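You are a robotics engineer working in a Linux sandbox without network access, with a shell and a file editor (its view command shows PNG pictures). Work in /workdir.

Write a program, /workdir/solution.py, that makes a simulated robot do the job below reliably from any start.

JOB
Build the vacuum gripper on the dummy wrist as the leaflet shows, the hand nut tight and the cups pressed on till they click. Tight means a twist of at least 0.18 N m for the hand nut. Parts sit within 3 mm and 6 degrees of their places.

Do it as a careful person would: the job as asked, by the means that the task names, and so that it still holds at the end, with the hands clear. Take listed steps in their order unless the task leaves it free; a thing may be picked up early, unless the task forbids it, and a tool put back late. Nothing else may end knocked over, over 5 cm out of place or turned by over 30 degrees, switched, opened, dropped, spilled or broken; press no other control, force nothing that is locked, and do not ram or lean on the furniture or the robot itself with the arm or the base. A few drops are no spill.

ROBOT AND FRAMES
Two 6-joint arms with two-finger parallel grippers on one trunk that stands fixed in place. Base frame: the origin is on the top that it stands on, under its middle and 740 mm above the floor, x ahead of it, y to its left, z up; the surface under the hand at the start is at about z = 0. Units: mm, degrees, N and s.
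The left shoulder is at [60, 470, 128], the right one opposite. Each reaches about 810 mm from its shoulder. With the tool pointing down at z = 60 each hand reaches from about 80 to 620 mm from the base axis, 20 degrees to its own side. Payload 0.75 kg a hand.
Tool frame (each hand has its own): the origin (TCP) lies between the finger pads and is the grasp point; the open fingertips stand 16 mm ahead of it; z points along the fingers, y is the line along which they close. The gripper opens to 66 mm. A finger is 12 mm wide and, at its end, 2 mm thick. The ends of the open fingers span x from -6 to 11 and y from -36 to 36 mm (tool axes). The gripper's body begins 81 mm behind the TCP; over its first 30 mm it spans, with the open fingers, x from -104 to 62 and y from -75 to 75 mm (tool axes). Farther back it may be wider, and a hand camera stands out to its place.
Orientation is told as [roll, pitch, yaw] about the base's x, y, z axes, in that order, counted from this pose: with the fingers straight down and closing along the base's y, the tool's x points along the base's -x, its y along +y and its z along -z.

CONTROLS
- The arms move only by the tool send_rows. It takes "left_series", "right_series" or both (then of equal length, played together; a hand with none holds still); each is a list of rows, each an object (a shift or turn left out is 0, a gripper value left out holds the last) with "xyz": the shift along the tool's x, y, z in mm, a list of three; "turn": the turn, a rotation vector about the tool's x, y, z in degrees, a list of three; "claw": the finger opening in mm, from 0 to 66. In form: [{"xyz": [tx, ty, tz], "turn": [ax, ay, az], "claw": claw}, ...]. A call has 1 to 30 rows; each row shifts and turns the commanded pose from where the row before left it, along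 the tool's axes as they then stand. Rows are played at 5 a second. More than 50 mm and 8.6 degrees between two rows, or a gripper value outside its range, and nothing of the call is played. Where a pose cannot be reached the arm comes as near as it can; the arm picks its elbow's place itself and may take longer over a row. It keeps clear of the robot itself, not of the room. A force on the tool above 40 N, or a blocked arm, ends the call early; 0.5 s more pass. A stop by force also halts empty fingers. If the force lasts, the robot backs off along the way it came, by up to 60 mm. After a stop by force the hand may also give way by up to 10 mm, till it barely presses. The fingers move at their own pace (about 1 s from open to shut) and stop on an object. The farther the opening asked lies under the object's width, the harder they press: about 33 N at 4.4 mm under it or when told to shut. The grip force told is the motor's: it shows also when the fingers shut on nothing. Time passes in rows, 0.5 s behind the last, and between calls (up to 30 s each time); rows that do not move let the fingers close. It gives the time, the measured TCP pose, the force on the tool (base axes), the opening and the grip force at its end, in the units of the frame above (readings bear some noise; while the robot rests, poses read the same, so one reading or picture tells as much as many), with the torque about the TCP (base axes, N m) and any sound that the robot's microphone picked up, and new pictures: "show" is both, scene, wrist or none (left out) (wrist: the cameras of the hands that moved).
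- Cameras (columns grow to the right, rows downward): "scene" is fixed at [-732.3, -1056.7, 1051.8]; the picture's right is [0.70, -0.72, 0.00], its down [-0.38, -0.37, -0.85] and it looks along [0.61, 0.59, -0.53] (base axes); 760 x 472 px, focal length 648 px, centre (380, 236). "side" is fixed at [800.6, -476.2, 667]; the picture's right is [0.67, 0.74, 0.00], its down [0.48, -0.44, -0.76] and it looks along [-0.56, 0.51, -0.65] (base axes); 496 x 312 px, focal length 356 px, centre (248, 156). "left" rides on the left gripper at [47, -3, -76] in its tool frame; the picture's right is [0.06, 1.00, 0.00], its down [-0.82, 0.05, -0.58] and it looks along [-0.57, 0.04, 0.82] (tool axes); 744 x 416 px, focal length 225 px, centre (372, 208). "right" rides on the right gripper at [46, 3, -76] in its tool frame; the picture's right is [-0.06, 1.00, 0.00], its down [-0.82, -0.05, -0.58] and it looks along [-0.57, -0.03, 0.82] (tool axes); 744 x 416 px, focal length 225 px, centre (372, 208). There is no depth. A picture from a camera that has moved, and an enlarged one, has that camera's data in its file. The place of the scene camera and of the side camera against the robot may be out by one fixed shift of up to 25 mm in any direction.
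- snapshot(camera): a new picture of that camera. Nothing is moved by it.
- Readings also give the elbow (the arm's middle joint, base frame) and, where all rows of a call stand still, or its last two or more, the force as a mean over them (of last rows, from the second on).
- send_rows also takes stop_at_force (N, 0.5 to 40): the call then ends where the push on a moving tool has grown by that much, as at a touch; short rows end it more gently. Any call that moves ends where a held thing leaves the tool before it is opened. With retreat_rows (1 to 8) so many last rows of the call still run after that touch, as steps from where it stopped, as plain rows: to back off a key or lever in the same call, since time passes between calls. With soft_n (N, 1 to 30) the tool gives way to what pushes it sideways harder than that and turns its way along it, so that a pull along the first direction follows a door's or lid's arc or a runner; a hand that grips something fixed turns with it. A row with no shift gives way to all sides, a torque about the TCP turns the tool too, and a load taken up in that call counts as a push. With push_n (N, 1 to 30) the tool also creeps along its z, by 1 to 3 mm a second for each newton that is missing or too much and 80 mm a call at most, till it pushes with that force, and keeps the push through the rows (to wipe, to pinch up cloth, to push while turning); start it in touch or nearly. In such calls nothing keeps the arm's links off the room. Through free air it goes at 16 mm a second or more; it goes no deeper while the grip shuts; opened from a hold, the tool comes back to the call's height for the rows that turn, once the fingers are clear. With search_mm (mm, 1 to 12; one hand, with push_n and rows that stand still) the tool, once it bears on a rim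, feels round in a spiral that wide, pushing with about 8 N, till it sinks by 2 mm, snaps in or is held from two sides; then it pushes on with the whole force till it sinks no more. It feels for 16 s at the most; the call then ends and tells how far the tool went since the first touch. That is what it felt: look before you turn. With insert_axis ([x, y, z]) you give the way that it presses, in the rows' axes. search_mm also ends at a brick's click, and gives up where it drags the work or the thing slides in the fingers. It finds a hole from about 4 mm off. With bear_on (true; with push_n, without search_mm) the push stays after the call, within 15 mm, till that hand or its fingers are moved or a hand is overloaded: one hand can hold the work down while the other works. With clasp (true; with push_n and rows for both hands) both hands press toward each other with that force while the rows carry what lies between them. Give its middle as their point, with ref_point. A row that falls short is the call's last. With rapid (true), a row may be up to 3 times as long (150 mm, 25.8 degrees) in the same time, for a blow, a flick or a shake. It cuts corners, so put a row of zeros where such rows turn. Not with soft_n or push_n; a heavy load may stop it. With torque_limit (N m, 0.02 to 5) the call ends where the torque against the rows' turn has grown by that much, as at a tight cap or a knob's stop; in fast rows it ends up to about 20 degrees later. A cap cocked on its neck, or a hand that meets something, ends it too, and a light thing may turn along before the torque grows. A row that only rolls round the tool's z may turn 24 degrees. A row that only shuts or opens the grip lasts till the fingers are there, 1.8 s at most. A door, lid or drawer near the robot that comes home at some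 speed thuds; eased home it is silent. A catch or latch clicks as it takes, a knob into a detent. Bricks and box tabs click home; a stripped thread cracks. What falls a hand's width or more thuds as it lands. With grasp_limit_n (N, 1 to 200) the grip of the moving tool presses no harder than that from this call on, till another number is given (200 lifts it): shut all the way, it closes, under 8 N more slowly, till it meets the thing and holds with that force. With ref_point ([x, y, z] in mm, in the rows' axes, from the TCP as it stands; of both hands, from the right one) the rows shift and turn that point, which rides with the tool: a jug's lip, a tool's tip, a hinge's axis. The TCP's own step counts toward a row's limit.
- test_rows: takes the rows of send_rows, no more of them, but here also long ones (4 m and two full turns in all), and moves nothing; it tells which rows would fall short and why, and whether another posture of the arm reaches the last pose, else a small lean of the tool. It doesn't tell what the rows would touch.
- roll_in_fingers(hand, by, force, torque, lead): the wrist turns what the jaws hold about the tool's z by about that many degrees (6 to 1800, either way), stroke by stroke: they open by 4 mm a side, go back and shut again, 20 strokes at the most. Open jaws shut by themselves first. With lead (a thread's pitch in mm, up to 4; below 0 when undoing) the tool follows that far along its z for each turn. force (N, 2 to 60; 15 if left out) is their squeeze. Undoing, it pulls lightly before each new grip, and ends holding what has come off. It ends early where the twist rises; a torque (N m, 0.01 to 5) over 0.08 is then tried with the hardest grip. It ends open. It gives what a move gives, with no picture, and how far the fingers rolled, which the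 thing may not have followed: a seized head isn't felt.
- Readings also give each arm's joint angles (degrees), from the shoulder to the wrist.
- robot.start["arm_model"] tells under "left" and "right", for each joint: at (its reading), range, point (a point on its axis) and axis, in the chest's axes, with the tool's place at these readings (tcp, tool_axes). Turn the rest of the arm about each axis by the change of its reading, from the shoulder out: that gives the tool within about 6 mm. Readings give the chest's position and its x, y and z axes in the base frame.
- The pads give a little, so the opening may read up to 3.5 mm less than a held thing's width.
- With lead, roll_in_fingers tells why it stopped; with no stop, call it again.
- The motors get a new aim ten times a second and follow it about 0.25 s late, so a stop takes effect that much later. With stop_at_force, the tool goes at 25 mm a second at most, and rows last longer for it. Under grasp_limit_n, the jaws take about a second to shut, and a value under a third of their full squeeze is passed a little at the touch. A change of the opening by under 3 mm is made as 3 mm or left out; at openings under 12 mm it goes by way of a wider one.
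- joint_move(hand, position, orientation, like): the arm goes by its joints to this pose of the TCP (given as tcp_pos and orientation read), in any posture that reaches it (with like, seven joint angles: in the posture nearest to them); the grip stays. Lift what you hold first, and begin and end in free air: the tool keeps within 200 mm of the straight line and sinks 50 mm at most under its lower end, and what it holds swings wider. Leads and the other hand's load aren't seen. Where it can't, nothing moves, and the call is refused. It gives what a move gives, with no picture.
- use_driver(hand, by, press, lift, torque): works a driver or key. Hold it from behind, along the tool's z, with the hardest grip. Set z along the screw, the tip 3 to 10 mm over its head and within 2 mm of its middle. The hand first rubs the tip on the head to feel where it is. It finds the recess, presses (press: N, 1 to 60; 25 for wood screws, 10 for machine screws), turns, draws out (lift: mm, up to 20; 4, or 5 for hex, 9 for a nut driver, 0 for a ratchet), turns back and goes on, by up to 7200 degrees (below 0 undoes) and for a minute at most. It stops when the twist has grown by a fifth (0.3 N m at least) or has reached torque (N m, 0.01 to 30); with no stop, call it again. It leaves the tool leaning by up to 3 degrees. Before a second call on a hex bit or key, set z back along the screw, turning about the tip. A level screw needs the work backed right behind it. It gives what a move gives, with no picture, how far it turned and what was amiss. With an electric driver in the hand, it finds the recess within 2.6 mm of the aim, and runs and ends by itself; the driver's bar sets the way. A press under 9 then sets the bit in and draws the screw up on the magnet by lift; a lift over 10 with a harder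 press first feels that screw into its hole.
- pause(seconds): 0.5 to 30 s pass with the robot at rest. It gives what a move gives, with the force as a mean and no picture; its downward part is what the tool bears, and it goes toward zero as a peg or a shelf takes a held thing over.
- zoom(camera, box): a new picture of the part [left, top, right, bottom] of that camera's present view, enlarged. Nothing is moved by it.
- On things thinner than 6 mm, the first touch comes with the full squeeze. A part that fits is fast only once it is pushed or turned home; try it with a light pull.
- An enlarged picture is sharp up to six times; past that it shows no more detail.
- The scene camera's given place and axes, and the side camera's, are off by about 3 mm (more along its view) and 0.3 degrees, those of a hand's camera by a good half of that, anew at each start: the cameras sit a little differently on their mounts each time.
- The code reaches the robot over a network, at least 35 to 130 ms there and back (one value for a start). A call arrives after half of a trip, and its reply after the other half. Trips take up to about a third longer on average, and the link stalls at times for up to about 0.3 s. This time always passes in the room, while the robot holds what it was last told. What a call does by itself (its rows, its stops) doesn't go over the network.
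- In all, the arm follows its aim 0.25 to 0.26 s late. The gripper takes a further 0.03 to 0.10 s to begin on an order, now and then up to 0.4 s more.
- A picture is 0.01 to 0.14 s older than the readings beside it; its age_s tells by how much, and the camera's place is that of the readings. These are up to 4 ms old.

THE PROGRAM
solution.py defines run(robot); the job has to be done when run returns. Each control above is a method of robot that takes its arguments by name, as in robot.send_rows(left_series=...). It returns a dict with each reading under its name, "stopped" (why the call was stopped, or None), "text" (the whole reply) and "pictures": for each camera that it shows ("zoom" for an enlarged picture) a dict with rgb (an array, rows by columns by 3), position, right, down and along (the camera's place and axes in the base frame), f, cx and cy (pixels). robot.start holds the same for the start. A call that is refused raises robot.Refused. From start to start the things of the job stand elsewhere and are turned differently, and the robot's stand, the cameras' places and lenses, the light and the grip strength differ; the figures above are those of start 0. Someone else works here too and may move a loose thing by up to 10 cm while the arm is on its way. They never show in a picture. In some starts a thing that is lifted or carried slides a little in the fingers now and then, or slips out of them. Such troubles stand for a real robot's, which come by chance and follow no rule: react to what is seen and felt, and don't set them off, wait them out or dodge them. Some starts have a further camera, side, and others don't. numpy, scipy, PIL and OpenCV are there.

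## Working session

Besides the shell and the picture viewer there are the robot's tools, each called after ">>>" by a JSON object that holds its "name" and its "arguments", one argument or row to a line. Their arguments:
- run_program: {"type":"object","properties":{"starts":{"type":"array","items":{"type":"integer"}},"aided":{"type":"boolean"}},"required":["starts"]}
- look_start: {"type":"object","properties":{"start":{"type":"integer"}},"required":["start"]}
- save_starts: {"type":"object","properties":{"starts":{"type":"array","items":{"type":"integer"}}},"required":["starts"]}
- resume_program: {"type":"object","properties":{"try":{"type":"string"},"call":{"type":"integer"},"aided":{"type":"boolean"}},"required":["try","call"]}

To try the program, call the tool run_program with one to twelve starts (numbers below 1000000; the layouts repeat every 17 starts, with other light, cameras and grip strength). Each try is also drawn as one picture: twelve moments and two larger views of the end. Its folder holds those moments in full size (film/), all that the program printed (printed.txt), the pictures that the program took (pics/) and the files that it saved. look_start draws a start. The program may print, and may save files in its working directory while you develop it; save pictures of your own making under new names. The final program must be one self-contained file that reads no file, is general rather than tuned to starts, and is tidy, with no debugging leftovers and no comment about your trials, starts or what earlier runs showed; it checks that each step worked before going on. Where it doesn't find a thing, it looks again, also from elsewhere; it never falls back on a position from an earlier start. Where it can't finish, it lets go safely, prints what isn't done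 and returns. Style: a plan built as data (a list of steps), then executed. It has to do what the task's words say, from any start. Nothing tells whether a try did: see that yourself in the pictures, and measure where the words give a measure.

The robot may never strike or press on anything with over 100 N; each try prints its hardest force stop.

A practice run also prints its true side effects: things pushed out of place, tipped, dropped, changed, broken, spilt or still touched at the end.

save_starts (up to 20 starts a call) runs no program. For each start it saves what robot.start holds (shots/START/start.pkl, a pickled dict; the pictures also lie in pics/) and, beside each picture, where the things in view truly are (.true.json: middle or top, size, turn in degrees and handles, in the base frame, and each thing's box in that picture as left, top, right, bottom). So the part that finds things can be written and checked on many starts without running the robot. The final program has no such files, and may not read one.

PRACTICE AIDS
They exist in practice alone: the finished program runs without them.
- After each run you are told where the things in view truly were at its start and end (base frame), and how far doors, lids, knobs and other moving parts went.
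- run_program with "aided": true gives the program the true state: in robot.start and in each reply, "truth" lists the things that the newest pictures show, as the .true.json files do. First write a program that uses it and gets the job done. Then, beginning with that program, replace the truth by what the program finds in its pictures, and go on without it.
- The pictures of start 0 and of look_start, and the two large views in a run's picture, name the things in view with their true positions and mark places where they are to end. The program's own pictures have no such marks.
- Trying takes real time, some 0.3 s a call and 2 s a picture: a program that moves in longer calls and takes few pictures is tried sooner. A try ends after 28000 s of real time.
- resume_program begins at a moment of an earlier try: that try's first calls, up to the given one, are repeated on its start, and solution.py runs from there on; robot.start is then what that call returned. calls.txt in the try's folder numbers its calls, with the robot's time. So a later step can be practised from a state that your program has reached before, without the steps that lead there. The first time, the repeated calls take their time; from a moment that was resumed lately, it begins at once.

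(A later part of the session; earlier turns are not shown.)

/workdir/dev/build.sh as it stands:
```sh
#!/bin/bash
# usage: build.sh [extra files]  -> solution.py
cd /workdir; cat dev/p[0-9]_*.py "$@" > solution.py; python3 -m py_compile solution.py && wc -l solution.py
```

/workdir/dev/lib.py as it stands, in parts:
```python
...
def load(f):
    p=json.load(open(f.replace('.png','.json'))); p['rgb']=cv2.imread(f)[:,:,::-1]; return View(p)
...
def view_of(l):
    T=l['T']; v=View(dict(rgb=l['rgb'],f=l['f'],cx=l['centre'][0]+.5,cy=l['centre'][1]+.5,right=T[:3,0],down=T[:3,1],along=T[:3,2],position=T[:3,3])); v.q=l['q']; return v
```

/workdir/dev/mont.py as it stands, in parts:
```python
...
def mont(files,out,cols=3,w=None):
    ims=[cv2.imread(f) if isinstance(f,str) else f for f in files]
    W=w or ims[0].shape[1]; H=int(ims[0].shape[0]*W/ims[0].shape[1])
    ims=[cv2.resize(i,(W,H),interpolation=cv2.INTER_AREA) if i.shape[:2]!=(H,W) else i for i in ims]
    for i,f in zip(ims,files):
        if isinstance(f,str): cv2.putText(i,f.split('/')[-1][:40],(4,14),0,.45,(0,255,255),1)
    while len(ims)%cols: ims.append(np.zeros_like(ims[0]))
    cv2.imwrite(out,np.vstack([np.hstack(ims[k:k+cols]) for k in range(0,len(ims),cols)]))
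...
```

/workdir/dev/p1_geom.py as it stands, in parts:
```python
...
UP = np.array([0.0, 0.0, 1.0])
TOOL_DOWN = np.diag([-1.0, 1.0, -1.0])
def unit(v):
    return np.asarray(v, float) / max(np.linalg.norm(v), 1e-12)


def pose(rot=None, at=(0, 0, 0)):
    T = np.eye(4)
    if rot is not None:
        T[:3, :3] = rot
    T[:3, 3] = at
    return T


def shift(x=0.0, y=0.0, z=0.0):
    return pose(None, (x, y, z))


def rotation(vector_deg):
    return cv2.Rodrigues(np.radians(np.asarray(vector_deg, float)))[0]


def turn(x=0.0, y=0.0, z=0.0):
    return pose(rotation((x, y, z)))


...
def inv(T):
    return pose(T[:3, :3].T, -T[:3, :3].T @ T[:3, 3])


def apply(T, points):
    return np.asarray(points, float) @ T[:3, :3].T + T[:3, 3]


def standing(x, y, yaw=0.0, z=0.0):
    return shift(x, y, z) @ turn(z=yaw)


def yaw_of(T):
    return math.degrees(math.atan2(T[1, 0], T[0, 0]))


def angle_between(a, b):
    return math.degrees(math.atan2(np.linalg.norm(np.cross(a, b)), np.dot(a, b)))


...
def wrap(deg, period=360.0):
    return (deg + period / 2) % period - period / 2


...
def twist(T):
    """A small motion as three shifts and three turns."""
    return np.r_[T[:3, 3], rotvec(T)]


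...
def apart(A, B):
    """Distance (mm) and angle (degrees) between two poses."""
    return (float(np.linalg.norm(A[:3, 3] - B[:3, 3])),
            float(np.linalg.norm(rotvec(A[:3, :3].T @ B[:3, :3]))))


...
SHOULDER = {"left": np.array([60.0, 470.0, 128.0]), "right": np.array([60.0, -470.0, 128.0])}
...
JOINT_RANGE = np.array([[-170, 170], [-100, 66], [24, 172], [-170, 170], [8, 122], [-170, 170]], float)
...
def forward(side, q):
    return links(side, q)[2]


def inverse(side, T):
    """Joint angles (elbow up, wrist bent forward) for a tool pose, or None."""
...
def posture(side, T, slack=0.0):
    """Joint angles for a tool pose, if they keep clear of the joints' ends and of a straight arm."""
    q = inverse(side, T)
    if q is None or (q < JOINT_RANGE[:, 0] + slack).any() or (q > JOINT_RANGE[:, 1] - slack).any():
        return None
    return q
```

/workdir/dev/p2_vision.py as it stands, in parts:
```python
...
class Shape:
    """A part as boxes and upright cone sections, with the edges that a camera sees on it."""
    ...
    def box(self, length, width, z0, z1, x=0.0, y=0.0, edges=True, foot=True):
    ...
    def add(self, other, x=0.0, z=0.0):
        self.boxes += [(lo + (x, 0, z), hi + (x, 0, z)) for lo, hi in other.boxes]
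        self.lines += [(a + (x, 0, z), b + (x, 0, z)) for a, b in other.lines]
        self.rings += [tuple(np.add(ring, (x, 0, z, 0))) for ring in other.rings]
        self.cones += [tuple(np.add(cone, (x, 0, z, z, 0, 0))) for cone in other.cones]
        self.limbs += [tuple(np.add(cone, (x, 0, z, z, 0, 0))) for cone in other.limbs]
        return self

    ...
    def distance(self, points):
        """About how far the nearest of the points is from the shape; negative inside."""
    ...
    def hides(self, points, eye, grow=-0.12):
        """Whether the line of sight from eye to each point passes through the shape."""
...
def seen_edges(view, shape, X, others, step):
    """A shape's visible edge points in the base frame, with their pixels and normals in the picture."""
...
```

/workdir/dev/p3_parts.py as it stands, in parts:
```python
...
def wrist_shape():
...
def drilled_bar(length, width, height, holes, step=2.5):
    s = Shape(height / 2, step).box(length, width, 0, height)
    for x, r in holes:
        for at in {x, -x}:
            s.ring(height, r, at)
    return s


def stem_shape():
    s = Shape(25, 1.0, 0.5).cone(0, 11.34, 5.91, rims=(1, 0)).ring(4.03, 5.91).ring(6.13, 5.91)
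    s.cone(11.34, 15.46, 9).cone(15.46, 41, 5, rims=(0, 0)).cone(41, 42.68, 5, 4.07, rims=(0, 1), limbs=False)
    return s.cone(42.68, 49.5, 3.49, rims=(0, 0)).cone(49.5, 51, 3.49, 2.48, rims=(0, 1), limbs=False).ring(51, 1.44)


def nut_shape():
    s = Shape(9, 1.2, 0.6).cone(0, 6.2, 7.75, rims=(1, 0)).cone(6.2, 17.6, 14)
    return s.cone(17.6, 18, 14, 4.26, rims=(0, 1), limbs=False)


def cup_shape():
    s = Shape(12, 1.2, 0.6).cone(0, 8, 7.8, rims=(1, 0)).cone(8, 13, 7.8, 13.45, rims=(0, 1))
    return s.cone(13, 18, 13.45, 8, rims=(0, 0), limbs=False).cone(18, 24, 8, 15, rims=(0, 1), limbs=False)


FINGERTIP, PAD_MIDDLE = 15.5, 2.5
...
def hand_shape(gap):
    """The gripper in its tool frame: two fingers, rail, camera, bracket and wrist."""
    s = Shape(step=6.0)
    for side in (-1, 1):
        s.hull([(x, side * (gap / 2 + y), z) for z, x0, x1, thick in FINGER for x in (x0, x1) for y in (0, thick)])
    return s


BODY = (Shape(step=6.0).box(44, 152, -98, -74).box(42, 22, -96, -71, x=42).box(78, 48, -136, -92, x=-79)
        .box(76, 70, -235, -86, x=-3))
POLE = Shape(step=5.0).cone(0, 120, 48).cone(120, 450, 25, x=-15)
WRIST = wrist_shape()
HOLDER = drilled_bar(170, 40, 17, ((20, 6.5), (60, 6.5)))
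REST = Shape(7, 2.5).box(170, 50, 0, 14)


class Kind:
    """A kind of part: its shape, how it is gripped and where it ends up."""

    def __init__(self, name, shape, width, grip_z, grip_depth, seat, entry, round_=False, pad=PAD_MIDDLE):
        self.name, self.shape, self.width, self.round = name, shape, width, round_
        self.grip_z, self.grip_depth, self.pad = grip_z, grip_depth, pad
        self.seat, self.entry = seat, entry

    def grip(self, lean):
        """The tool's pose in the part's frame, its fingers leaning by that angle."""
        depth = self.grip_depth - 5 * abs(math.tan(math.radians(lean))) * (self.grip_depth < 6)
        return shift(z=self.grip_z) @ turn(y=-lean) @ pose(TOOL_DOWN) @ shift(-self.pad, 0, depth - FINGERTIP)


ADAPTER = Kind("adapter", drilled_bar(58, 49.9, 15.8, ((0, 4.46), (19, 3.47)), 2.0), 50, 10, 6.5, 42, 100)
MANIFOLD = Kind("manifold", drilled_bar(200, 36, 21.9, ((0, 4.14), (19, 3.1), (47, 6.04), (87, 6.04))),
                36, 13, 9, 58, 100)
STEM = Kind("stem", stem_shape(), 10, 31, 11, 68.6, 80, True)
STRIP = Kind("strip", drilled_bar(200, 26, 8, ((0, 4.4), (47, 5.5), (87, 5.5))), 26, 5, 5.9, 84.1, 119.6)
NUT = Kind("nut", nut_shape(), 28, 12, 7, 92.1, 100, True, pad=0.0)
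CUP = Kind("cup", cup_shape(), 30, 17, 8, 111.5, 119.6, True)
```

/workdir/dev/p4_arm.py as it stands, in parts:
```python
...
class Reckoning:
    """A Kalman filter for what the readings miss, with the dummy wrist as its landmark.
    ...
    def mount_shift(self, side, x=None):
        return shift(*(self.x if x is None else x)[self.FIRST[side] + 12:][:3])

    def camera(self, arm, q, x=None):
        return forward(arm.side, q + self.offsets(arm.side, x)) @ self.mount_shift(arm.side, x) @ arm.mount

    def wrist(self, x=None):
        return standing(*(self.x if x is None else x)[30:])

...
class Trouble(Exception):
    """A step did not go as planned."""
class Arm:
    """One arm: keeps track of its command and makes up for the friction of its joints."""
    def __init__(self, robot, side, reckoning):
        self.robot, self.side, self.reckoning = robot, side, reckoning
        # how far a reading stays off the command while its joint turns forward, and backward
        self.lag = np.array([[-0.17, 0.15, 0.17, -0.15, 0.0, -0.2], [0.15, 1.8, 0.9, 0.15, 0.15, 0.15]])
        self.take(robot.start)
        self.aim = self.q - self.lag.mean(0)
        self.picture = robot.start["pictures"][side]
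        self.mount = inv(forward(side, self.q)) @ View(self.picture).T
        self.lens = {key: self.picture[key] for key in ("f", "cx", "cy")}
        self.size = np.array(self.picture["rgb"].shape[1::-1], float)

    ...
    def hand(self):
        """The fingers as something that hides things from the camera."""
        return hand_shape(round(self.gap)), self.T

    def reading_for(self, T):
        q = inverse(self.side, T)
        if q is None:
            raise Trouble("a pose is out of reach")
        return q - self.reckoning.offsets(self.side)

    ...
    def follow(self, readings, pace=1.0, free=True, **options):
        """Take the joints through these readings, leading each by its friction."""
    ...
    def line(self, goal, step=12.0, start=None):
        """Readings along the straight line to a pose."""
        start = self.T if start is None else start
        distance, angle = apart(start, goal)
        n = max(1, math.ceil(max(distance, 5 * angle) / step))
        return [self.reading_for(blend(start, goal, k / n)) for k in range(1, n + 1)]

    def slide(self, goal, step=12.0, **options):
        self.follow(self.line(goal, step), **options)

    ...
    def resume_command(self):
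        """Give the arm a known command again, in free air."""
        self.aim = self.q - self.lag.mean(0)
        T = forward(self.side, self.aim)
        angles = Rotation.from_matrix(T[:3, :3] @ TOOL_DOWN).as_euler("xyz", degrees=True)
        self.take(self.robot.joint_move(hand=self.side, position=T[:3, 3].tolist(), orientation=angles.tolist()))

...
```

View /workdir/pics/a.png

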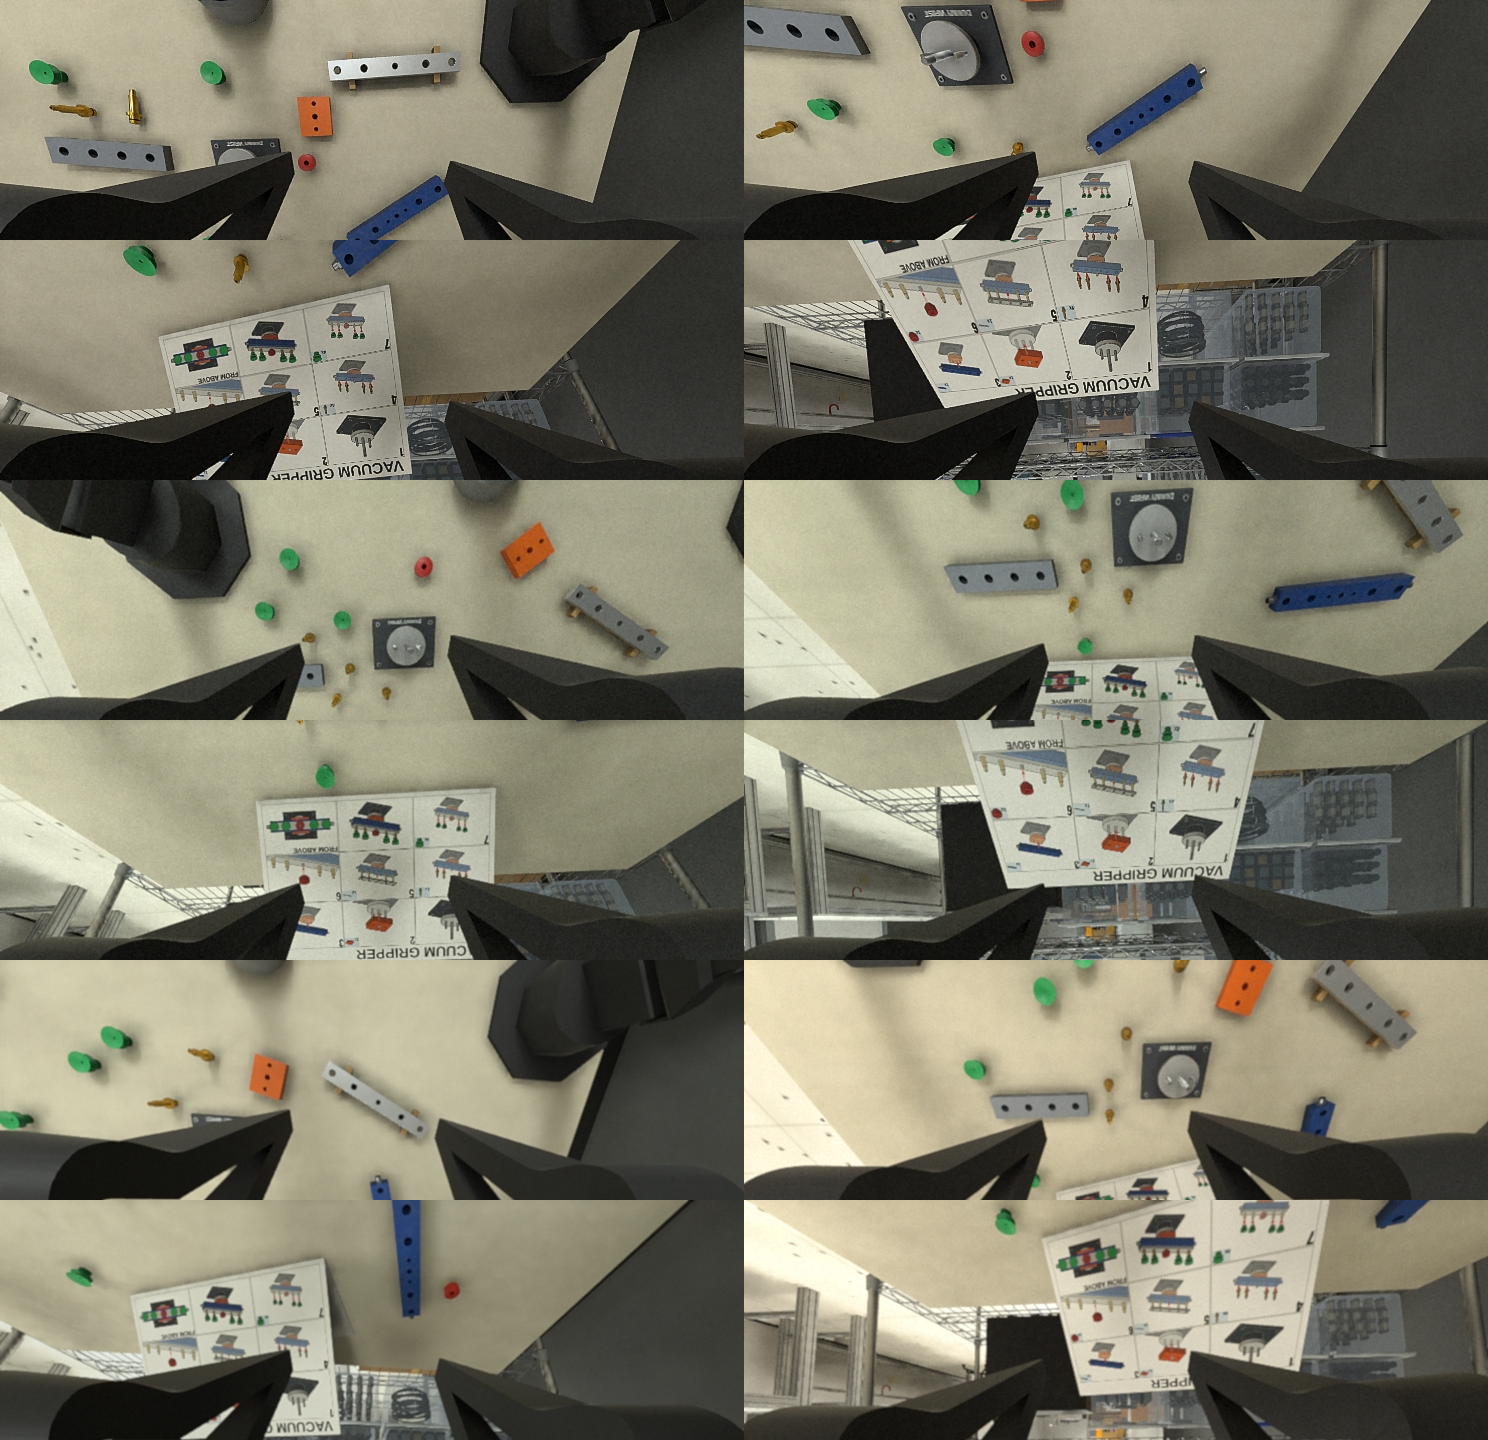

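```bash
cd /workdir; cat > /tmp/f.py <<'E'
from dev.lib import *
from dev.plot import plot
ims=[];ims2=[]
for s in(117,104,107,111,115,116):
    T,L=pickle.load(open(f'runs/012_start{s}/log.pkl','rb'))
    im=np.full((300,370,3),255,np.uint8)
    for i in(0,1,4,5):
        v=view_of(L[i]); lg=np.log(v.smooth[:150]+12); t=np.median(lg[:,150:600].reshape(-1,3),0); d=lg-t
        a,b=d[...,0]-d[...,1],d[...,1]-d[...,2]
        u=np.clip((a*100+150).astype(int),0,369); w=np.clip((150-b*100).astype(int),0,299)
        im[w,u]=v.rgb[:150,:,::-1]
        if i in(0,5) and s in(117,104,116): ims2.append(np.clip(np.dstack([128-b*500,128+0*a,128+a*500]),0,255).astype(np.uint8))
    for k in range(0,370,50): cv2.line(im,(k,0),(k,300),(0,0,0) if k==150 else (200,200,200)); cv2.line(im,(0,k),(370,k),(0,0,0) if k==150 else (200,200,200))
    cv2.putText(im,f'{s} {np.exp(t).round()-12}',(3,295),0,.4,(0,0,0)); ims.append(im)
mont(ims,'pics/a.png',3); mont(ims2,'pics/b.png',2,555)
cv2.imwrite('pics/a.png',np.vstack([cv2.imread('pics/a.png'),cv2.imread('pics/b.png')]))
E
dev/py /tmp/f.py
```

```text
(no output)
```

View /workdir/pics/a.png

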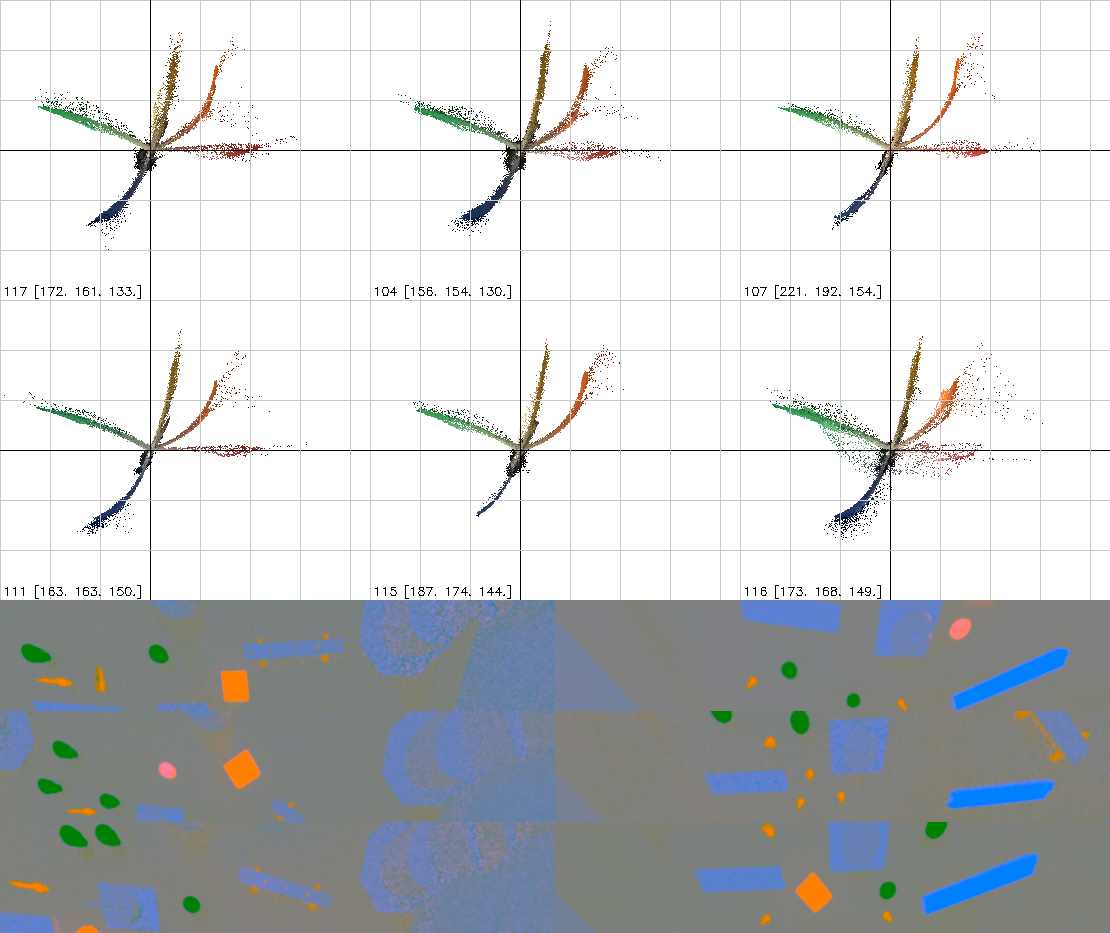

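```bash
cd /workdir; python3 - <<'E'
s=open('dev/p3_parts.py').read()
s=s[:s.index('class Kind:')]+'''class Kind:
    """A kind of thing: its looks, how it is gripped, and the heights at which it first touches and sits."""

    def __init__(self, name, shape, colour, level=0.0, width=0.0, grip=(0, 0), seat=0.0, entry=0.0, pad=PAD_MIDDLE):
        self.name, self.shape, self.colour, self.level = name, shape, colour, level
        self.width, (self.grip_z, self.grip_depth), self.pad = width, grip, pad
        self.seat, self.entry = seat, entry
        self.round = not shape.boxes
        self.size = np.ptp(shape.cloud, axis=0)

    def grip(self, lean):
        """The tool's pose in the part's frame, its fingers leaning by that angle."""
        depth = self.grip_depth - 5 * abs(math.tan(math.radians(lean))) * (self.grip_depth < 6)
        return shift(z=self.grip_z) @ turn(y=-lean) @ pose(TOOL_DOWN) @ shift(-self.pad, 0, depth - FINGERTIP)


WRIST = Kind("dummy wrist", wrist_shape(), "grey")
HOLDER = Kind("stem holder", drilled_bar(170, 40, 17, ((20, 6.5), (60, 6.5))), "grey")
ADAPTER = Kind("adapter", drilled_bar(58, 49.9, 15.8, ((0, 4.46), (19, 3.47)), 2.0), "orange",
               width=50, grip=(10, 6.5), seat=42, entry=100)
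MANIFOLD = Kind("manifold", drilled_bar(200, 36, 21.9, ((0, 4.14), (19, 3.1), (47, 6.04), (87, 6.04))), "blue",
                width=36, grip=(13, 9), seat=58, entry=100)
STEM = Kind("stem", stem_shape(), "brass", width=10, grip=(31, 11), seat=68.6, entry=80)
STRIP = Kind("strip", drilled_bar(200, 26, 8, ((0, 4.4), (47, 5.5), (87, 5.5))), "grey", level=14,
             width=26, grip=(5, 5.9), seat=84.1, entry=119.6)
NUT = Kind("nut", nut_shape(), "red", width=28, grip=(12, 7), seat=92.1, entry=100, pad=0.0)
CUP = Kind("cup", cup_shape(), "green", width=30, grip=(17, 8), seat=111.5, entry=119.6)


class Thing:
    def __init__(self, kind, X):
        self.kind, self.X = kind, X

    @property
    def middle(self):
        return apply(self.X, (0, 0, self.kind.shape.middle))

    @property
    def cloud(self):
        return apply(self.X, self.kind.shape.cloud)
'''
s=s.replace('''WRIST = wrist_shape()
HOLDER = drilled_bar(170, 40, 17, ((20, 6.5), (60, 6.5)))
REST = Shape(7, 2.5).box(170, 50, 0, 14)
''','')
open('dev/p3_parts.py','w').write(s)
E
cat > dev/p5_eyes.py <<'E'


# ---------------------------------------------------------------- finding things

# hue (degrees) and strength of each colour, counted from the table's own
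COLOURS = {"green": (135, 190, 0.4, 9), "brass": (67, 92, 0.5, 9), "orange": (25, 64, 0.55, 9),
           "red": (-20, 16, 0.4, 9), "blue": (-150, -108, 0.42, 9), "grey": (-150, -60, 0.08, 0.4)}
GOOD_FIT = 0.6


def chroma(view):
    logs = np.log(view.smooth + 12)
    return logs[..., :2] - logs[..., 1:]


def on_level(view, pixels, z):
    """Where the lines of sight through these pixels come down to that height."""
    rays = view.rays(pixels) @ view.T[:3, :3].T
    return view.T[:3, 3] + rays * ((z - view.T[2, 3]) / np.minimum(rays[..., 2:], -1e-3))


def in_work_area(points):
    return (np.abs(points[..., 0] - 280) < 380) & (np.abs(points[..., 1]) < 640)


def hidden(view, points, others):
    hit = np.zeros(len(points), bool)
    for shape, X in others:
        hit |= shape.hides(apply(inv(X), points), apply(inv(X), view.T[:3, 3]), 1.0)
    return hit


def open_ground(view, others, stride=4):
    """A coarse mask of the pixels that look at the work area."""
    grid = np.stack(np.meshgrid(np.arange(0, view.w, stride), np.arange(0, view.h, stride)), -1) + (stride - 1) / 2
    points = on_level(view, grid.reshape(-1, 2), 0.0)
    free = (in_work_area(points) & ~hidden(view, points, others)).reshape(grid.shape[:2])
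    return np.repeat(np.repeat(free, stride, 0), stride, 1)[:view.h, :view.w]


def table_tint(view, others):
    return np.median(chroma(view)[open_ground(view, others)], axis=0)


def colour_mask(view, tint, colour):
    a, b = np.moveaxis(chroma(view) - tint, 2, 0)
    low, high, weak, strong = COLOURS[colour]
    strength = np.hypot(a, b)
    hue = wrap(np.degrees(np.arctan2(b, a)) - (low + high) / 2)
    return (np.abs(hue) < (high - low) / 2) & (strength > weak) & (strength < strong)


def blobs(view, tint, kind, ground):
    """Patches of a kind's colour and about its size, as points on the level of its middle."""
    mask = (colour_mask(view, tint, kind.colour) & ground).astype(np.uint8)
    if kind.colour == "grey":
        mask = cv2.morphologyEx(mask, cv2.MORPH_OPEN, np.ones((4, 4), np.uint8))
    count, labels = cv2.connectedComponents(cv2.morphologyEx(mask, cv2.MORPH_CLOSE, np.ones((3, 3), np.uint8)))
    edge = cv2.erode(ground.astype(np.uint8), np.ones((5, 5), np.uint8), borderValue=0) == 0
    for label in range(1, count):
        rows, columns = np.nonzero(labels == label)
        if len(rows) < 8:
            continue
        points = on_level(view, np.c_[columns, rows], kind.level + min(kind.shape.middle, 20))
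        length = max(cv2.minAreaRect(points[:, :2].astype(np.float32))[1])
        least = 0.35 * min(kind.size) if kind.round else 0.6 * max(kind.size)
        if least < length < 1.5 * max(kind.size) + 30:
            yield points, not edge[rows, columns].any()


def guesses_from(kind, points):
    """Upright poses that might have given this patch."""
    (x, y), (a, b), angle = cv2.minAreaRect(points[:, :2].astype(np.float32))
    angle += 90 * (b > a)
    yaws = [0] if kind.round else angle + np.array([-4, 0, 4]) if kind.size[0] > 150 else range(0, 180, 9)
    return [standing(x, y, yaw, kind.level) for yaw in yaws]
E
cat > dev/p6_job.py <<'E'


# ---------------------------------------------------------------- the job

CARRY_HEIGHT = 190.0
SURVEY = ((230, -24), (250, -8), (270, 9), (290, 26))


def hand_at(x, y, z, yaw=0.0, lean=0.0):
    return standing(x, y, yaw, z) @ turn(y=-lean) @ pose(TOOL_DOWN)


def raised(side, T, height):
    """The pose lifted by that height, the fingers leaning outward as far as the arm's reach asks for."""
    out = T[:3, 3] - SHOULDER[side]
    axis = unit(np.cross(out, UP))
    for lean in range(0, 46, 3):
        lifted = pose(rotation(axis * lean) @ T[:3, :3], T[:3, 3] + height * UP)
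        q = inverse(side, lifted)
        if q is not None and q[2] > JOINT_RANGE[2, 0] + 4 and q[4] < JOINT_RANGE[4, 1]:
            return lifted
    return None


def clearance(T, gap, cloud):
    """The room that the hand has at this pose; its body needs more than the fingers."""
    near = apply(inv(T), cloud[np.abs(cloud - T[:3, 3] + 90 * T[:3, 2]).max(1) < 175])
    body = min(BODY.distance(near), apply(T, BODY.cloud)[:, 2].min())
    return min(hand_shape(round(gap)).distance(near), body - 5)


class Job:
    def __init__(self, robot):
        self.robot, self.reckoning = robot, Reckoning()
        self.arms = [Arm(robot, side, self.reckoning) for side in ("left", "right")]
        self.things, self.mounted, self.wrist_found, self.leaflet = [], [], False, None
        self.tint, self.busy = {}, None

    # ------------------------------------------------------------ what stands where

    def build(self, mounted=None, without_wrist=False):
        """The dummy wrist with the parts on it, as one shape."""
        mounted = self.mounted if mounted is None else mounted
        shape = Shape(70 if mounted else 25, 2.0)
        for kind, x, z in ([] if without_wrist else [(WRIST, 0, 0)]) + mounted:
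            shape.add(kind.shape, x, z)
        return shape

    def scenery(self):
        return [(POLE, np.eye(4))] + ([(LEAFLET, self.leaflet)] if self.leaflet is not None else [])

    def obstacles(self, but=None, mounted=None):
        clouds = [apply(X, shape.cloud) for shape, X in self.scenery()]
        clouds += [thing.cloud for thing in self.things if thing is not but]
        if self.wrist_found:
            clouds.append(apply(self.reckoning.wrist(), self.build(mounted).cloud))
        return np.vstack(clouds)

    def screens(self, arm, but=None):
        """What may hide a loose thing from this arm's camera."""
        others = [arm.hand()] + [(t.kind.shape, t.X) for t in self.things if t is not but and t.kind.round]
        return others + ([(self.build(), self.reckoning.wrist())] if self.wrist_found else [])

    # ------------------------------------------------------------ getting about

    def use(self, arm):
        """Make room for this arm."""
        if self.busy not in (None, arm):
            self.park(self.busy)
        self.busy = arm

    def home(self, arm):
        return hand_at(270, 0.85 * SHOULDER[arm.side][1], 280, -0.04 * SHOULDER[arm.side][1])

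    def park(self, arm):
        self.travel(arm, self.home(arm))

    def climb(self, arm, T, step=18.0):
        """Poses from T straight up to the carrying height."""
        height = max(CARRY_HEIGHT - T[2, 3], 0)
        poses = [raised(arm.side, T, h) for h in np.linspace(0, height, math.ceil(height / step) + 1)[1:]]
        return [T] + [P for P in poses if P is not None]

    def travel(self, arm, goal, cloud=None):
        """Up, across by the joints (round the tall things if need be) and down."""
        if np.linalg.norm((goal - arm.T)[:2, 3]) < 25 and apart(goal, arm.T)[1] < 15:
            return arm.slide(goal, 18.0)
        up = [arm.reading_for(T) for T in self.climb(arm, arm.T)]
        down = [arm.reading_for(T) for T in self.climb(arm, goal)[::-1]]
        tall = np.vstack([apply(X, shape.cloud) for shape, X in self.scenery()])
        offsets, best = self.reckoning.offsets(arm.side), None
        for pull in (0, 15, 30, 45):
            via = (up[-1] + down[0]) / 2 + pull * np.array([0, -1, 0.8, 0, 0.2, 0])
            across = [a + (b - a) * s for a, b in ((up[-1], via), (via, down[0])) for s in np.linspace(0, 1, 7)[1:]]
            room = min(self.room(arm, forward(arm.side, q + offsets), tall) for q in across[1:-2])
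            if best is None or room > best[0]:
                best = room, via
            if room > 25:
                break
        arm.follow(up[1:] + [best[1]] + down, pace=0.9)

    def room(self, arm, T, cloud):
        room = clearance(T, arm.gap, cloud)
        if arm.held is not None:
            room = min(room, arm.held.kind.shape.distance(apply(inv(T @ arm.in_hand), cloud)))
        return room

    # ------------------------------------------------------------ looking

    def fit_thing(self, arm, view, kind, guesses, reach, but=None, rough=False):
        """The best fit of an upright thing near these poses; a good one also corrects the reckoning."""
        spread = (reach, reach, 30, 8, 8, 8) if rough else (reach, reach, 5, 1.5, 1.5, 6)
        others = self.screens(arm, but)
        fit = locate(view, kind.shape, guesses, reach, spread, others)
        return fit

    def find_wrist(self, arm):
        """Find the dummy wrist from above, with a camera whose pose is still rough."""
        side = math.copysign(1, SHOULDER[arm.side][1])
        for x, lean in ((250, -2), (230, -18), (280, 14), (200, -30)):
            self.travel(arm, hand_at(x, side * 150, 300, 0, lean))
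            view = arm.look()
            self.tint.setdefault(arm.side, table_tint(view, [arm.hand()]))
            ground = open_ground(view, [arm.hand()])
            found = []
            for points, _ in blobs(view, self.tint[arm.side], WRIST, ground):
                guesses = [shift(z=z) @ X for X in guesses_from(WRIST, points) for z in (-15, 10)]
                found.append(locate(view, WRIST.shape, guesses, 25, (30, 30, 30, 6, 6, 8), [arm.hand()]))
            for rough in sorted(found, key=lambda f: -f.score)[:2]:
                close = arm.look(apply(rough.X, WRIST.shape.cloud), 15)
                fit = locate(close, WRIST.shape, [rough.X], 8, (20, 20, 30, 6, 6, 6), [arm.hand()])
                if fit.score < GOOD_FIT:
                    continue
                towards = self.reckoning.x[32] if self.wrist_found else 90
                fit.X = fit.X @ turn(z=180 * (abs(wrap(yaw_of(fit.X) - towards)) > 90))
                if not self.wrist_found:
                    self.reckoning.x[30:] = fit.X[0, 3], fit.X[1, 3], yaw_of(fit.X)
                if self.reckoning.observe(arm, close, WRIST.shape, fit):
                    self.wrist_found = True
                    return
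        raise Trouble("the dummy wrist was not found")

    def sight_build(self, arm, view, reach=6.0, wide=1.0):
        """Fit the build in this picture and correct the reckoning by it; its pose, or None."""
        on_manifold = any(kind is MANIFOLD for kind, _, _ in self.mounted)
        shape, X = self.build(without_wrist=on_manifold), self.reckoning.wrist()
        others = [arm.hand()] + ([(arm.held.kind.shape, arm.T @ arm.in_hand)] if arm.held else [])
        others += [(WRIST.shape, X)] * on_manifold
        fit = locate(view, shape, [X], reach, wide * np.array([5, 5, 5, 2, 2, 2]), others)
        if fit.score > GOOD_FIT and self.reckoning.observe(arm, view, shape, fit):
            return fit.X
        return None

    def calibrate(self):
        """Show each hand's camera the dummy wrist from several postures."""
        for arm in sorted(self.arms, key=lambda a: -abs(a.T[1, 3])):
            self.park(arm)
            arm.resume_command()
        for arm in self.arms:
            self.use(arm)
            self.find_wrist(arm)
            seen = 0
            for back, z, yaw, lean in ((60, 220, 0, 10), (30, 190, 70, 0), (30, 190, -70, 0), (90, 150, 0, 35),
                                       (0, 170, 0, 0)):
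                at = self.reckoning.wrist()[:3, 3]
                out = unit((at - SHOULDER[arm.side]) * (1, 1, 0))
                heading = math.degrees(math.atan2(out[1], out[0]))
                T = raised(arm.side, hand_at(*(at - back * out)[:2], z, heading + yaw, lean), 0)
                if T is not None and posture(arm.side, T) is not None:
                    self.travel(arm, T)
                    view = arm.look(apply(self.reckoning.wrist(), WRIST.shape.cloud), 20)
                    seen += self.sight_build(arm, view, 25, 3) is not None
            if seen < 2:
                raise Trouble("the dummy wrist was not seen well enough")

    def known(self, kind, at):
        near = [t for t in self.things if t.kind is kind and np.linalg.norm((t.middle - at)[:2]) < 22 + kind.size[0] / 4]
        return near[0] if near else None

    def scan(self, arm, kinds):
        """Add the things of these kinds that this arm's camera sees from where it is."""
        view = arm.look()
        ground = open_ground(view, [arm.hand(), (self.build(), self.reckoning.wrist())] + self.scenery())
        for kind in kinds:
            for points, whole in blobs(view, self.tint[arm.side], kind, ground):
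                at = (points.min(0) + points.max(0)) / 2
                if any(self.known(other, at) for other in KINDS if other.colour == kind.colour) or not whole:
                    continue
                guesses = guesses_from(kind, points)
                close = arm.look(apply(guesses[0], kind.shape.cloud), 22)
                fit = self.fit_thing(arm, close, kind, guesses, 20)
                if fit.score > GOOD_FIT:
                    self.things.append(Thing(kind, fit.X))

    def survey(self, kinds=None):
        for arm in self.arms[::-1]:
            self.use(arm)
            for x, lean in SURVEY:
                self.travel(arm, hand_at(x, math.copysign(200, SHOULDER[arm.side][1]), 300, 0, lean))
                self.scan(arm, kinds or KINDS)


KINDS = (ADAPTER, MANIFOLD, STEM, STRIP, NUT, CUP, HOLDER)
E
sed -i 's/        self.take(robot.start)/        self.held, self.in_hand = None, None\n        self.take(robot.start)/' dev/p4_arm.py
cat > dev/dbg.py <<'E'


# ---- development only
import pickle,time,traceback,os
np.set_printoptions(precision=2,suppress=True,linewidth=200)
_LOG=open('log.txt','w',buffering=1); VIEWS=[]; CALLS=[0]
def note(*a): print(f'[{CALLS[0]}]',*a,file=_LOG)
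class Counting:
    def __init__(s,robot,n=0): s._r=robot; s.start=robot.start; s.Refused=robot.Refused; CALLS[0]=n
    def __getattr__(s,name):
        f=getattr(s._r,name)
        def g(**k):
            r=f(**k); CALLS[0]+=1
            if name not in('zoom','snapshot'):
                t=r.get('text','')
                if r.get('stopped') or r.get('sound') or any(w in t for w in('click','thud','crack','short')) or name not in('send_rows',) or len(k)>1:
                    note('  ',name,{a:b for a,b in k.items() if 'series' not in a and a not in('position','orientation')},{a:b for a,b in r.items() if a not in('text','pictures','truth') and not a.startswith(('left_','right_','chest'))})
            return r
        return g
def xyz(X): return '(%.1f %.1f %.1f | %.1f tilt %.1f)'%(*X[:3,3],yaw_of(X),angle_between(X[:3,2],UP))
_look=Arm.look
def look(s,*a,**k):
    v=_look(s,*a,**k); v.n=CALLS[0]
    VIEWS.append(dict(n=CALLS[0],h=s.side,q=v.q,jpg=cv2.imencode('.webp',v.rgb,[cv2.IMWRITE_WEBP_QUALITY,101])[1],f=v.f,centre=v.centre,T=v.T,tool=s.T,gap=s.gap,fits=[])); v.rec=VIEWS[-1]
    return v
Arm.look=look
_locate=locate
def shape_name(sh):
    for k in KINDS+(WRIST,):
        if k.shape is sh: return k.name
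    return 'leaflet' if sh is globals().get('LEAFLET') else 'build'
def locate(view,shape,guesses,*a,**k):
    f=_locate(view,shape,guesses,*a,**k); d=twist(inv(guesses[0])@f.X)
    note('   fit',shape_name(shape),'score %.2f n %d'%(f.score,f.count),xyz(f.X),'moved',d.round(1),'sd',None if f.covariance is None else np.sqrt(np.diag(f.covariance)).round(2))
    if hasattr(view,'rec'):
        others=a[2] if len(a)>2 else k.get('others',())
        view.rec['fits'].append((shape_name(shape),f.score,inv(view.T)@f.X,seen_edges(view,shape,f.X,others,shape.step)[1].astype(np.float32)))
    return f
_observe=Reckoning.observe
def observe(s,arm,view,shape,fit,level=None):
    b=arm.T; ok=_observe(s,arm,view,shape,fit,level)
    note('   obs',arm.side,'ok' if ok else 'REJECTED','chi %.1f'%s.chi,'tool moved',(arm.T-b)[:3,3].round(1),'dq',s.offsets(arm.side).round(1),'cam',s.mount_shift(arm.side)[:3,3].round(1),'wrist',s.x[30:].round(1))
    return ok
Reckoning.observe=observe
def finish(robot):
    pickle.dump((robot.start.get('truth'),VIEWS),open('views.pkl','wb'))
E
cat > dev/x7.py <<'E'
def run(robot):
    robot=Counting(robot); job=Job(robot)
    try:
        job.calibrate()
        for arm in job.arms[::-1]:
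            job.use(arm); job.travel(arm,hand_at(230,math.copysign(100,SHOULDER[arm.side][1]),300,0,38)); arm.look()
        job.survey()
        for t in job.things: note(t.kind.name,xyz(t.X))
    except Exception: note(traceback.format_exc()); print('EXC')
    finish(robot)
E
dev/build.sh dev/dbg.py dev/x7.py
```

```text
1074 solution.py
```

>>> {"name": "run_program", "arguments": {
  "starts": [0,104],
  "aided": true
}}

```text
start 0: the program ran to its end; ended at 109 s after 104 calls; force stops 0; side effects: none; picture: runs/013_start0/film.png
truly, at the start (base frame, mm): wrist adapter middle [412.0, 288.0, 8.0], turned 140.0 degrees; vacuum manifold middle [181.0, 36.0, 11.0], turned -58.0 degrees; cup stem middle [300.0, 116.0, 26.0], turned 91.0 degrees; cup stem middle [419.0, -260.0, 26.0], turned 11.0 degrees; cup stem middle [460.0, 18.0, 26.0], turned 150.0 degrees; cup stem middle [419.0, -360.0, 26.0], turned 84.0 degrees; clamp strip middle [328.0, 343.0, 18.0], turned -94.0 degrees; hand nut middle [201.0, 388.0, 9.0], turned -151.0 degrees; suction cup middle [430.0, 71.0, 12.0], turned 102.0 degrees; suction cup middle [140.0, -189.0, 12.0], turned -1.0 degrees; suction cup middle [362.0, -39.0, 12.0], turned -64.0 degrees; suction cup middle [433.0, -138.0, 12.0], turned -120.0 degrees; stem holder middle [355.0, -205.0, 9.0], turned -90.0 degrees; strip rest middle [328.0, 343.0, 7.0], turned -94.0 degrees; leaflet middle [600.0, 106.0, 133.0], turned -92.0 degrees
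truly, at the end (base frame, mm): wrist adapter middle [412.0, 288.0, 8.0], turned 140.0 degrees; vacuum manifold middle [181.0, 36.0, 11.0], turned -58.0 degrees; cup stem middle [300.0, 116.0, 26.0], turned 91.0 degrees; cup stem middle [419.0, -260.0, 26.0], turned 11.0 degrees; cup stem middle [460.0, 18.0, 26.0], turned 150.0 degrees; cup stem middle [419.0, -360.0, 26.0], turned 84.0 degrees; clamp strip middle [328.0, 343.0, 18.0], turned -94.0 degrees; hand nut middle [201.0, 388.0, 9.0], turned -151.0 degrees; suction cup middle [430.0, 71.0, 12.0], turned 102.0 degrees; suction cup middle [140.0, -189.0, 12.0], turned -1.0 degrees; suction cup middle [362.0, -39.0, 12.0], turned -64.0 degrees; suction cup middle [433.0, -138.0, 12.0], turned -120.0 degrees; strip rest middle [328.0, 343.0, 7.0], turned -94.0 degrees; stem holder middle [355.0, -205.0, 9.0], turned -90.0 degrees; leaflet middle [600.0, 106.0, 133.0], turned -92.0 degrees

start 104: the program ran to its end; ended at 116 s after 121 calls; force stops 0; side effects: none; picture: runs/013_start104/film.png
truly, at the start (base frame, mm): wrist adapter middle [121.0, 72.0, 8.0], turned -54.0 degrees; vacuum manifold middle [356.0, 200.0, 11.0], turned 94.0 degrees; cup stem middle [351.0, -247.0, 26.0], turned -167.0 degrees; cup stem middle [341.0, -153.0, 26.0], turned 10.0 degrees; cup stem middle [237.0, -284.0, 26.0], turned 100.0 degrees; cup stem middle [293.0, -218.0, 26.0], turned -45.0 degrees; clamp strip middle [235.0, 229.0, 18.0], turned -122.0 degrees; hand nut middle [135.0, -89.0, 9.0], turned 50.0 degrees; suction cup middle [190.0, -353.0, 12.0], turned -88.0 degrees; suction cup middle [115.0, -299.0, 12.0], turned -136.0 degrees; suction cup middle [436.0, -238.0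, 12.0], turned 32.0 degrees; suction cup middle [210.0, -224.0, 12.0], turned -55.0 degrees; stem holder middle [305.0, -355.0, 9.0], turned -90.0 degrees; leaflet middle [575.0, -163.0, 133.0], turned -90.0 degrees; strip rest middle [235.0, 229.0, 7.0], turned -122.0 degrees
truly, at the end (base frame, mm): wrist adapter middle [121.0, 72.0, 8.0], turned -54.0 degrees; vacuum manifold middle [356.0, 200.0, 11.0], turned 94.0 degrees; cup stem middle [351.0, -247.0, 26.0], turned -167.0 degrees; cup stem middle [341.0, -153.0, 26.0], turned 10.0 degrees; cup stem middle [237.0, -284.0, 26.0], turned 100.0 degrees; cup stem middle [293.0, -218.0, 26.0], turned -45.0 degrees; clamp strip middle [235.0, 229.0, 18.0], turned -122.0 degrees; hand nut middle [135.0, -89.0, 9.0], turned 50.0 degrees; suction cup middle [190.0, -353.0, 12.0], turned -88.0 degrees; suction cup middle [115.0, -299.0, 12.0], turned -136.0 degrees; suction cup middle [436.0, -238.0, 12.0], turned 32.0 degrees; suction cup middle [210.0, -224.0, 12.0], turned -55.0 degrees; stem holder middle [305.0, -355.0, 9.0], turned -90.0 degrees; strip rest middle [235.0, 229.0, 7.0], turned -122.0 degrees; leaflet middle [575.0, -163.0, 133.0], turned -90.0 degrees
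```

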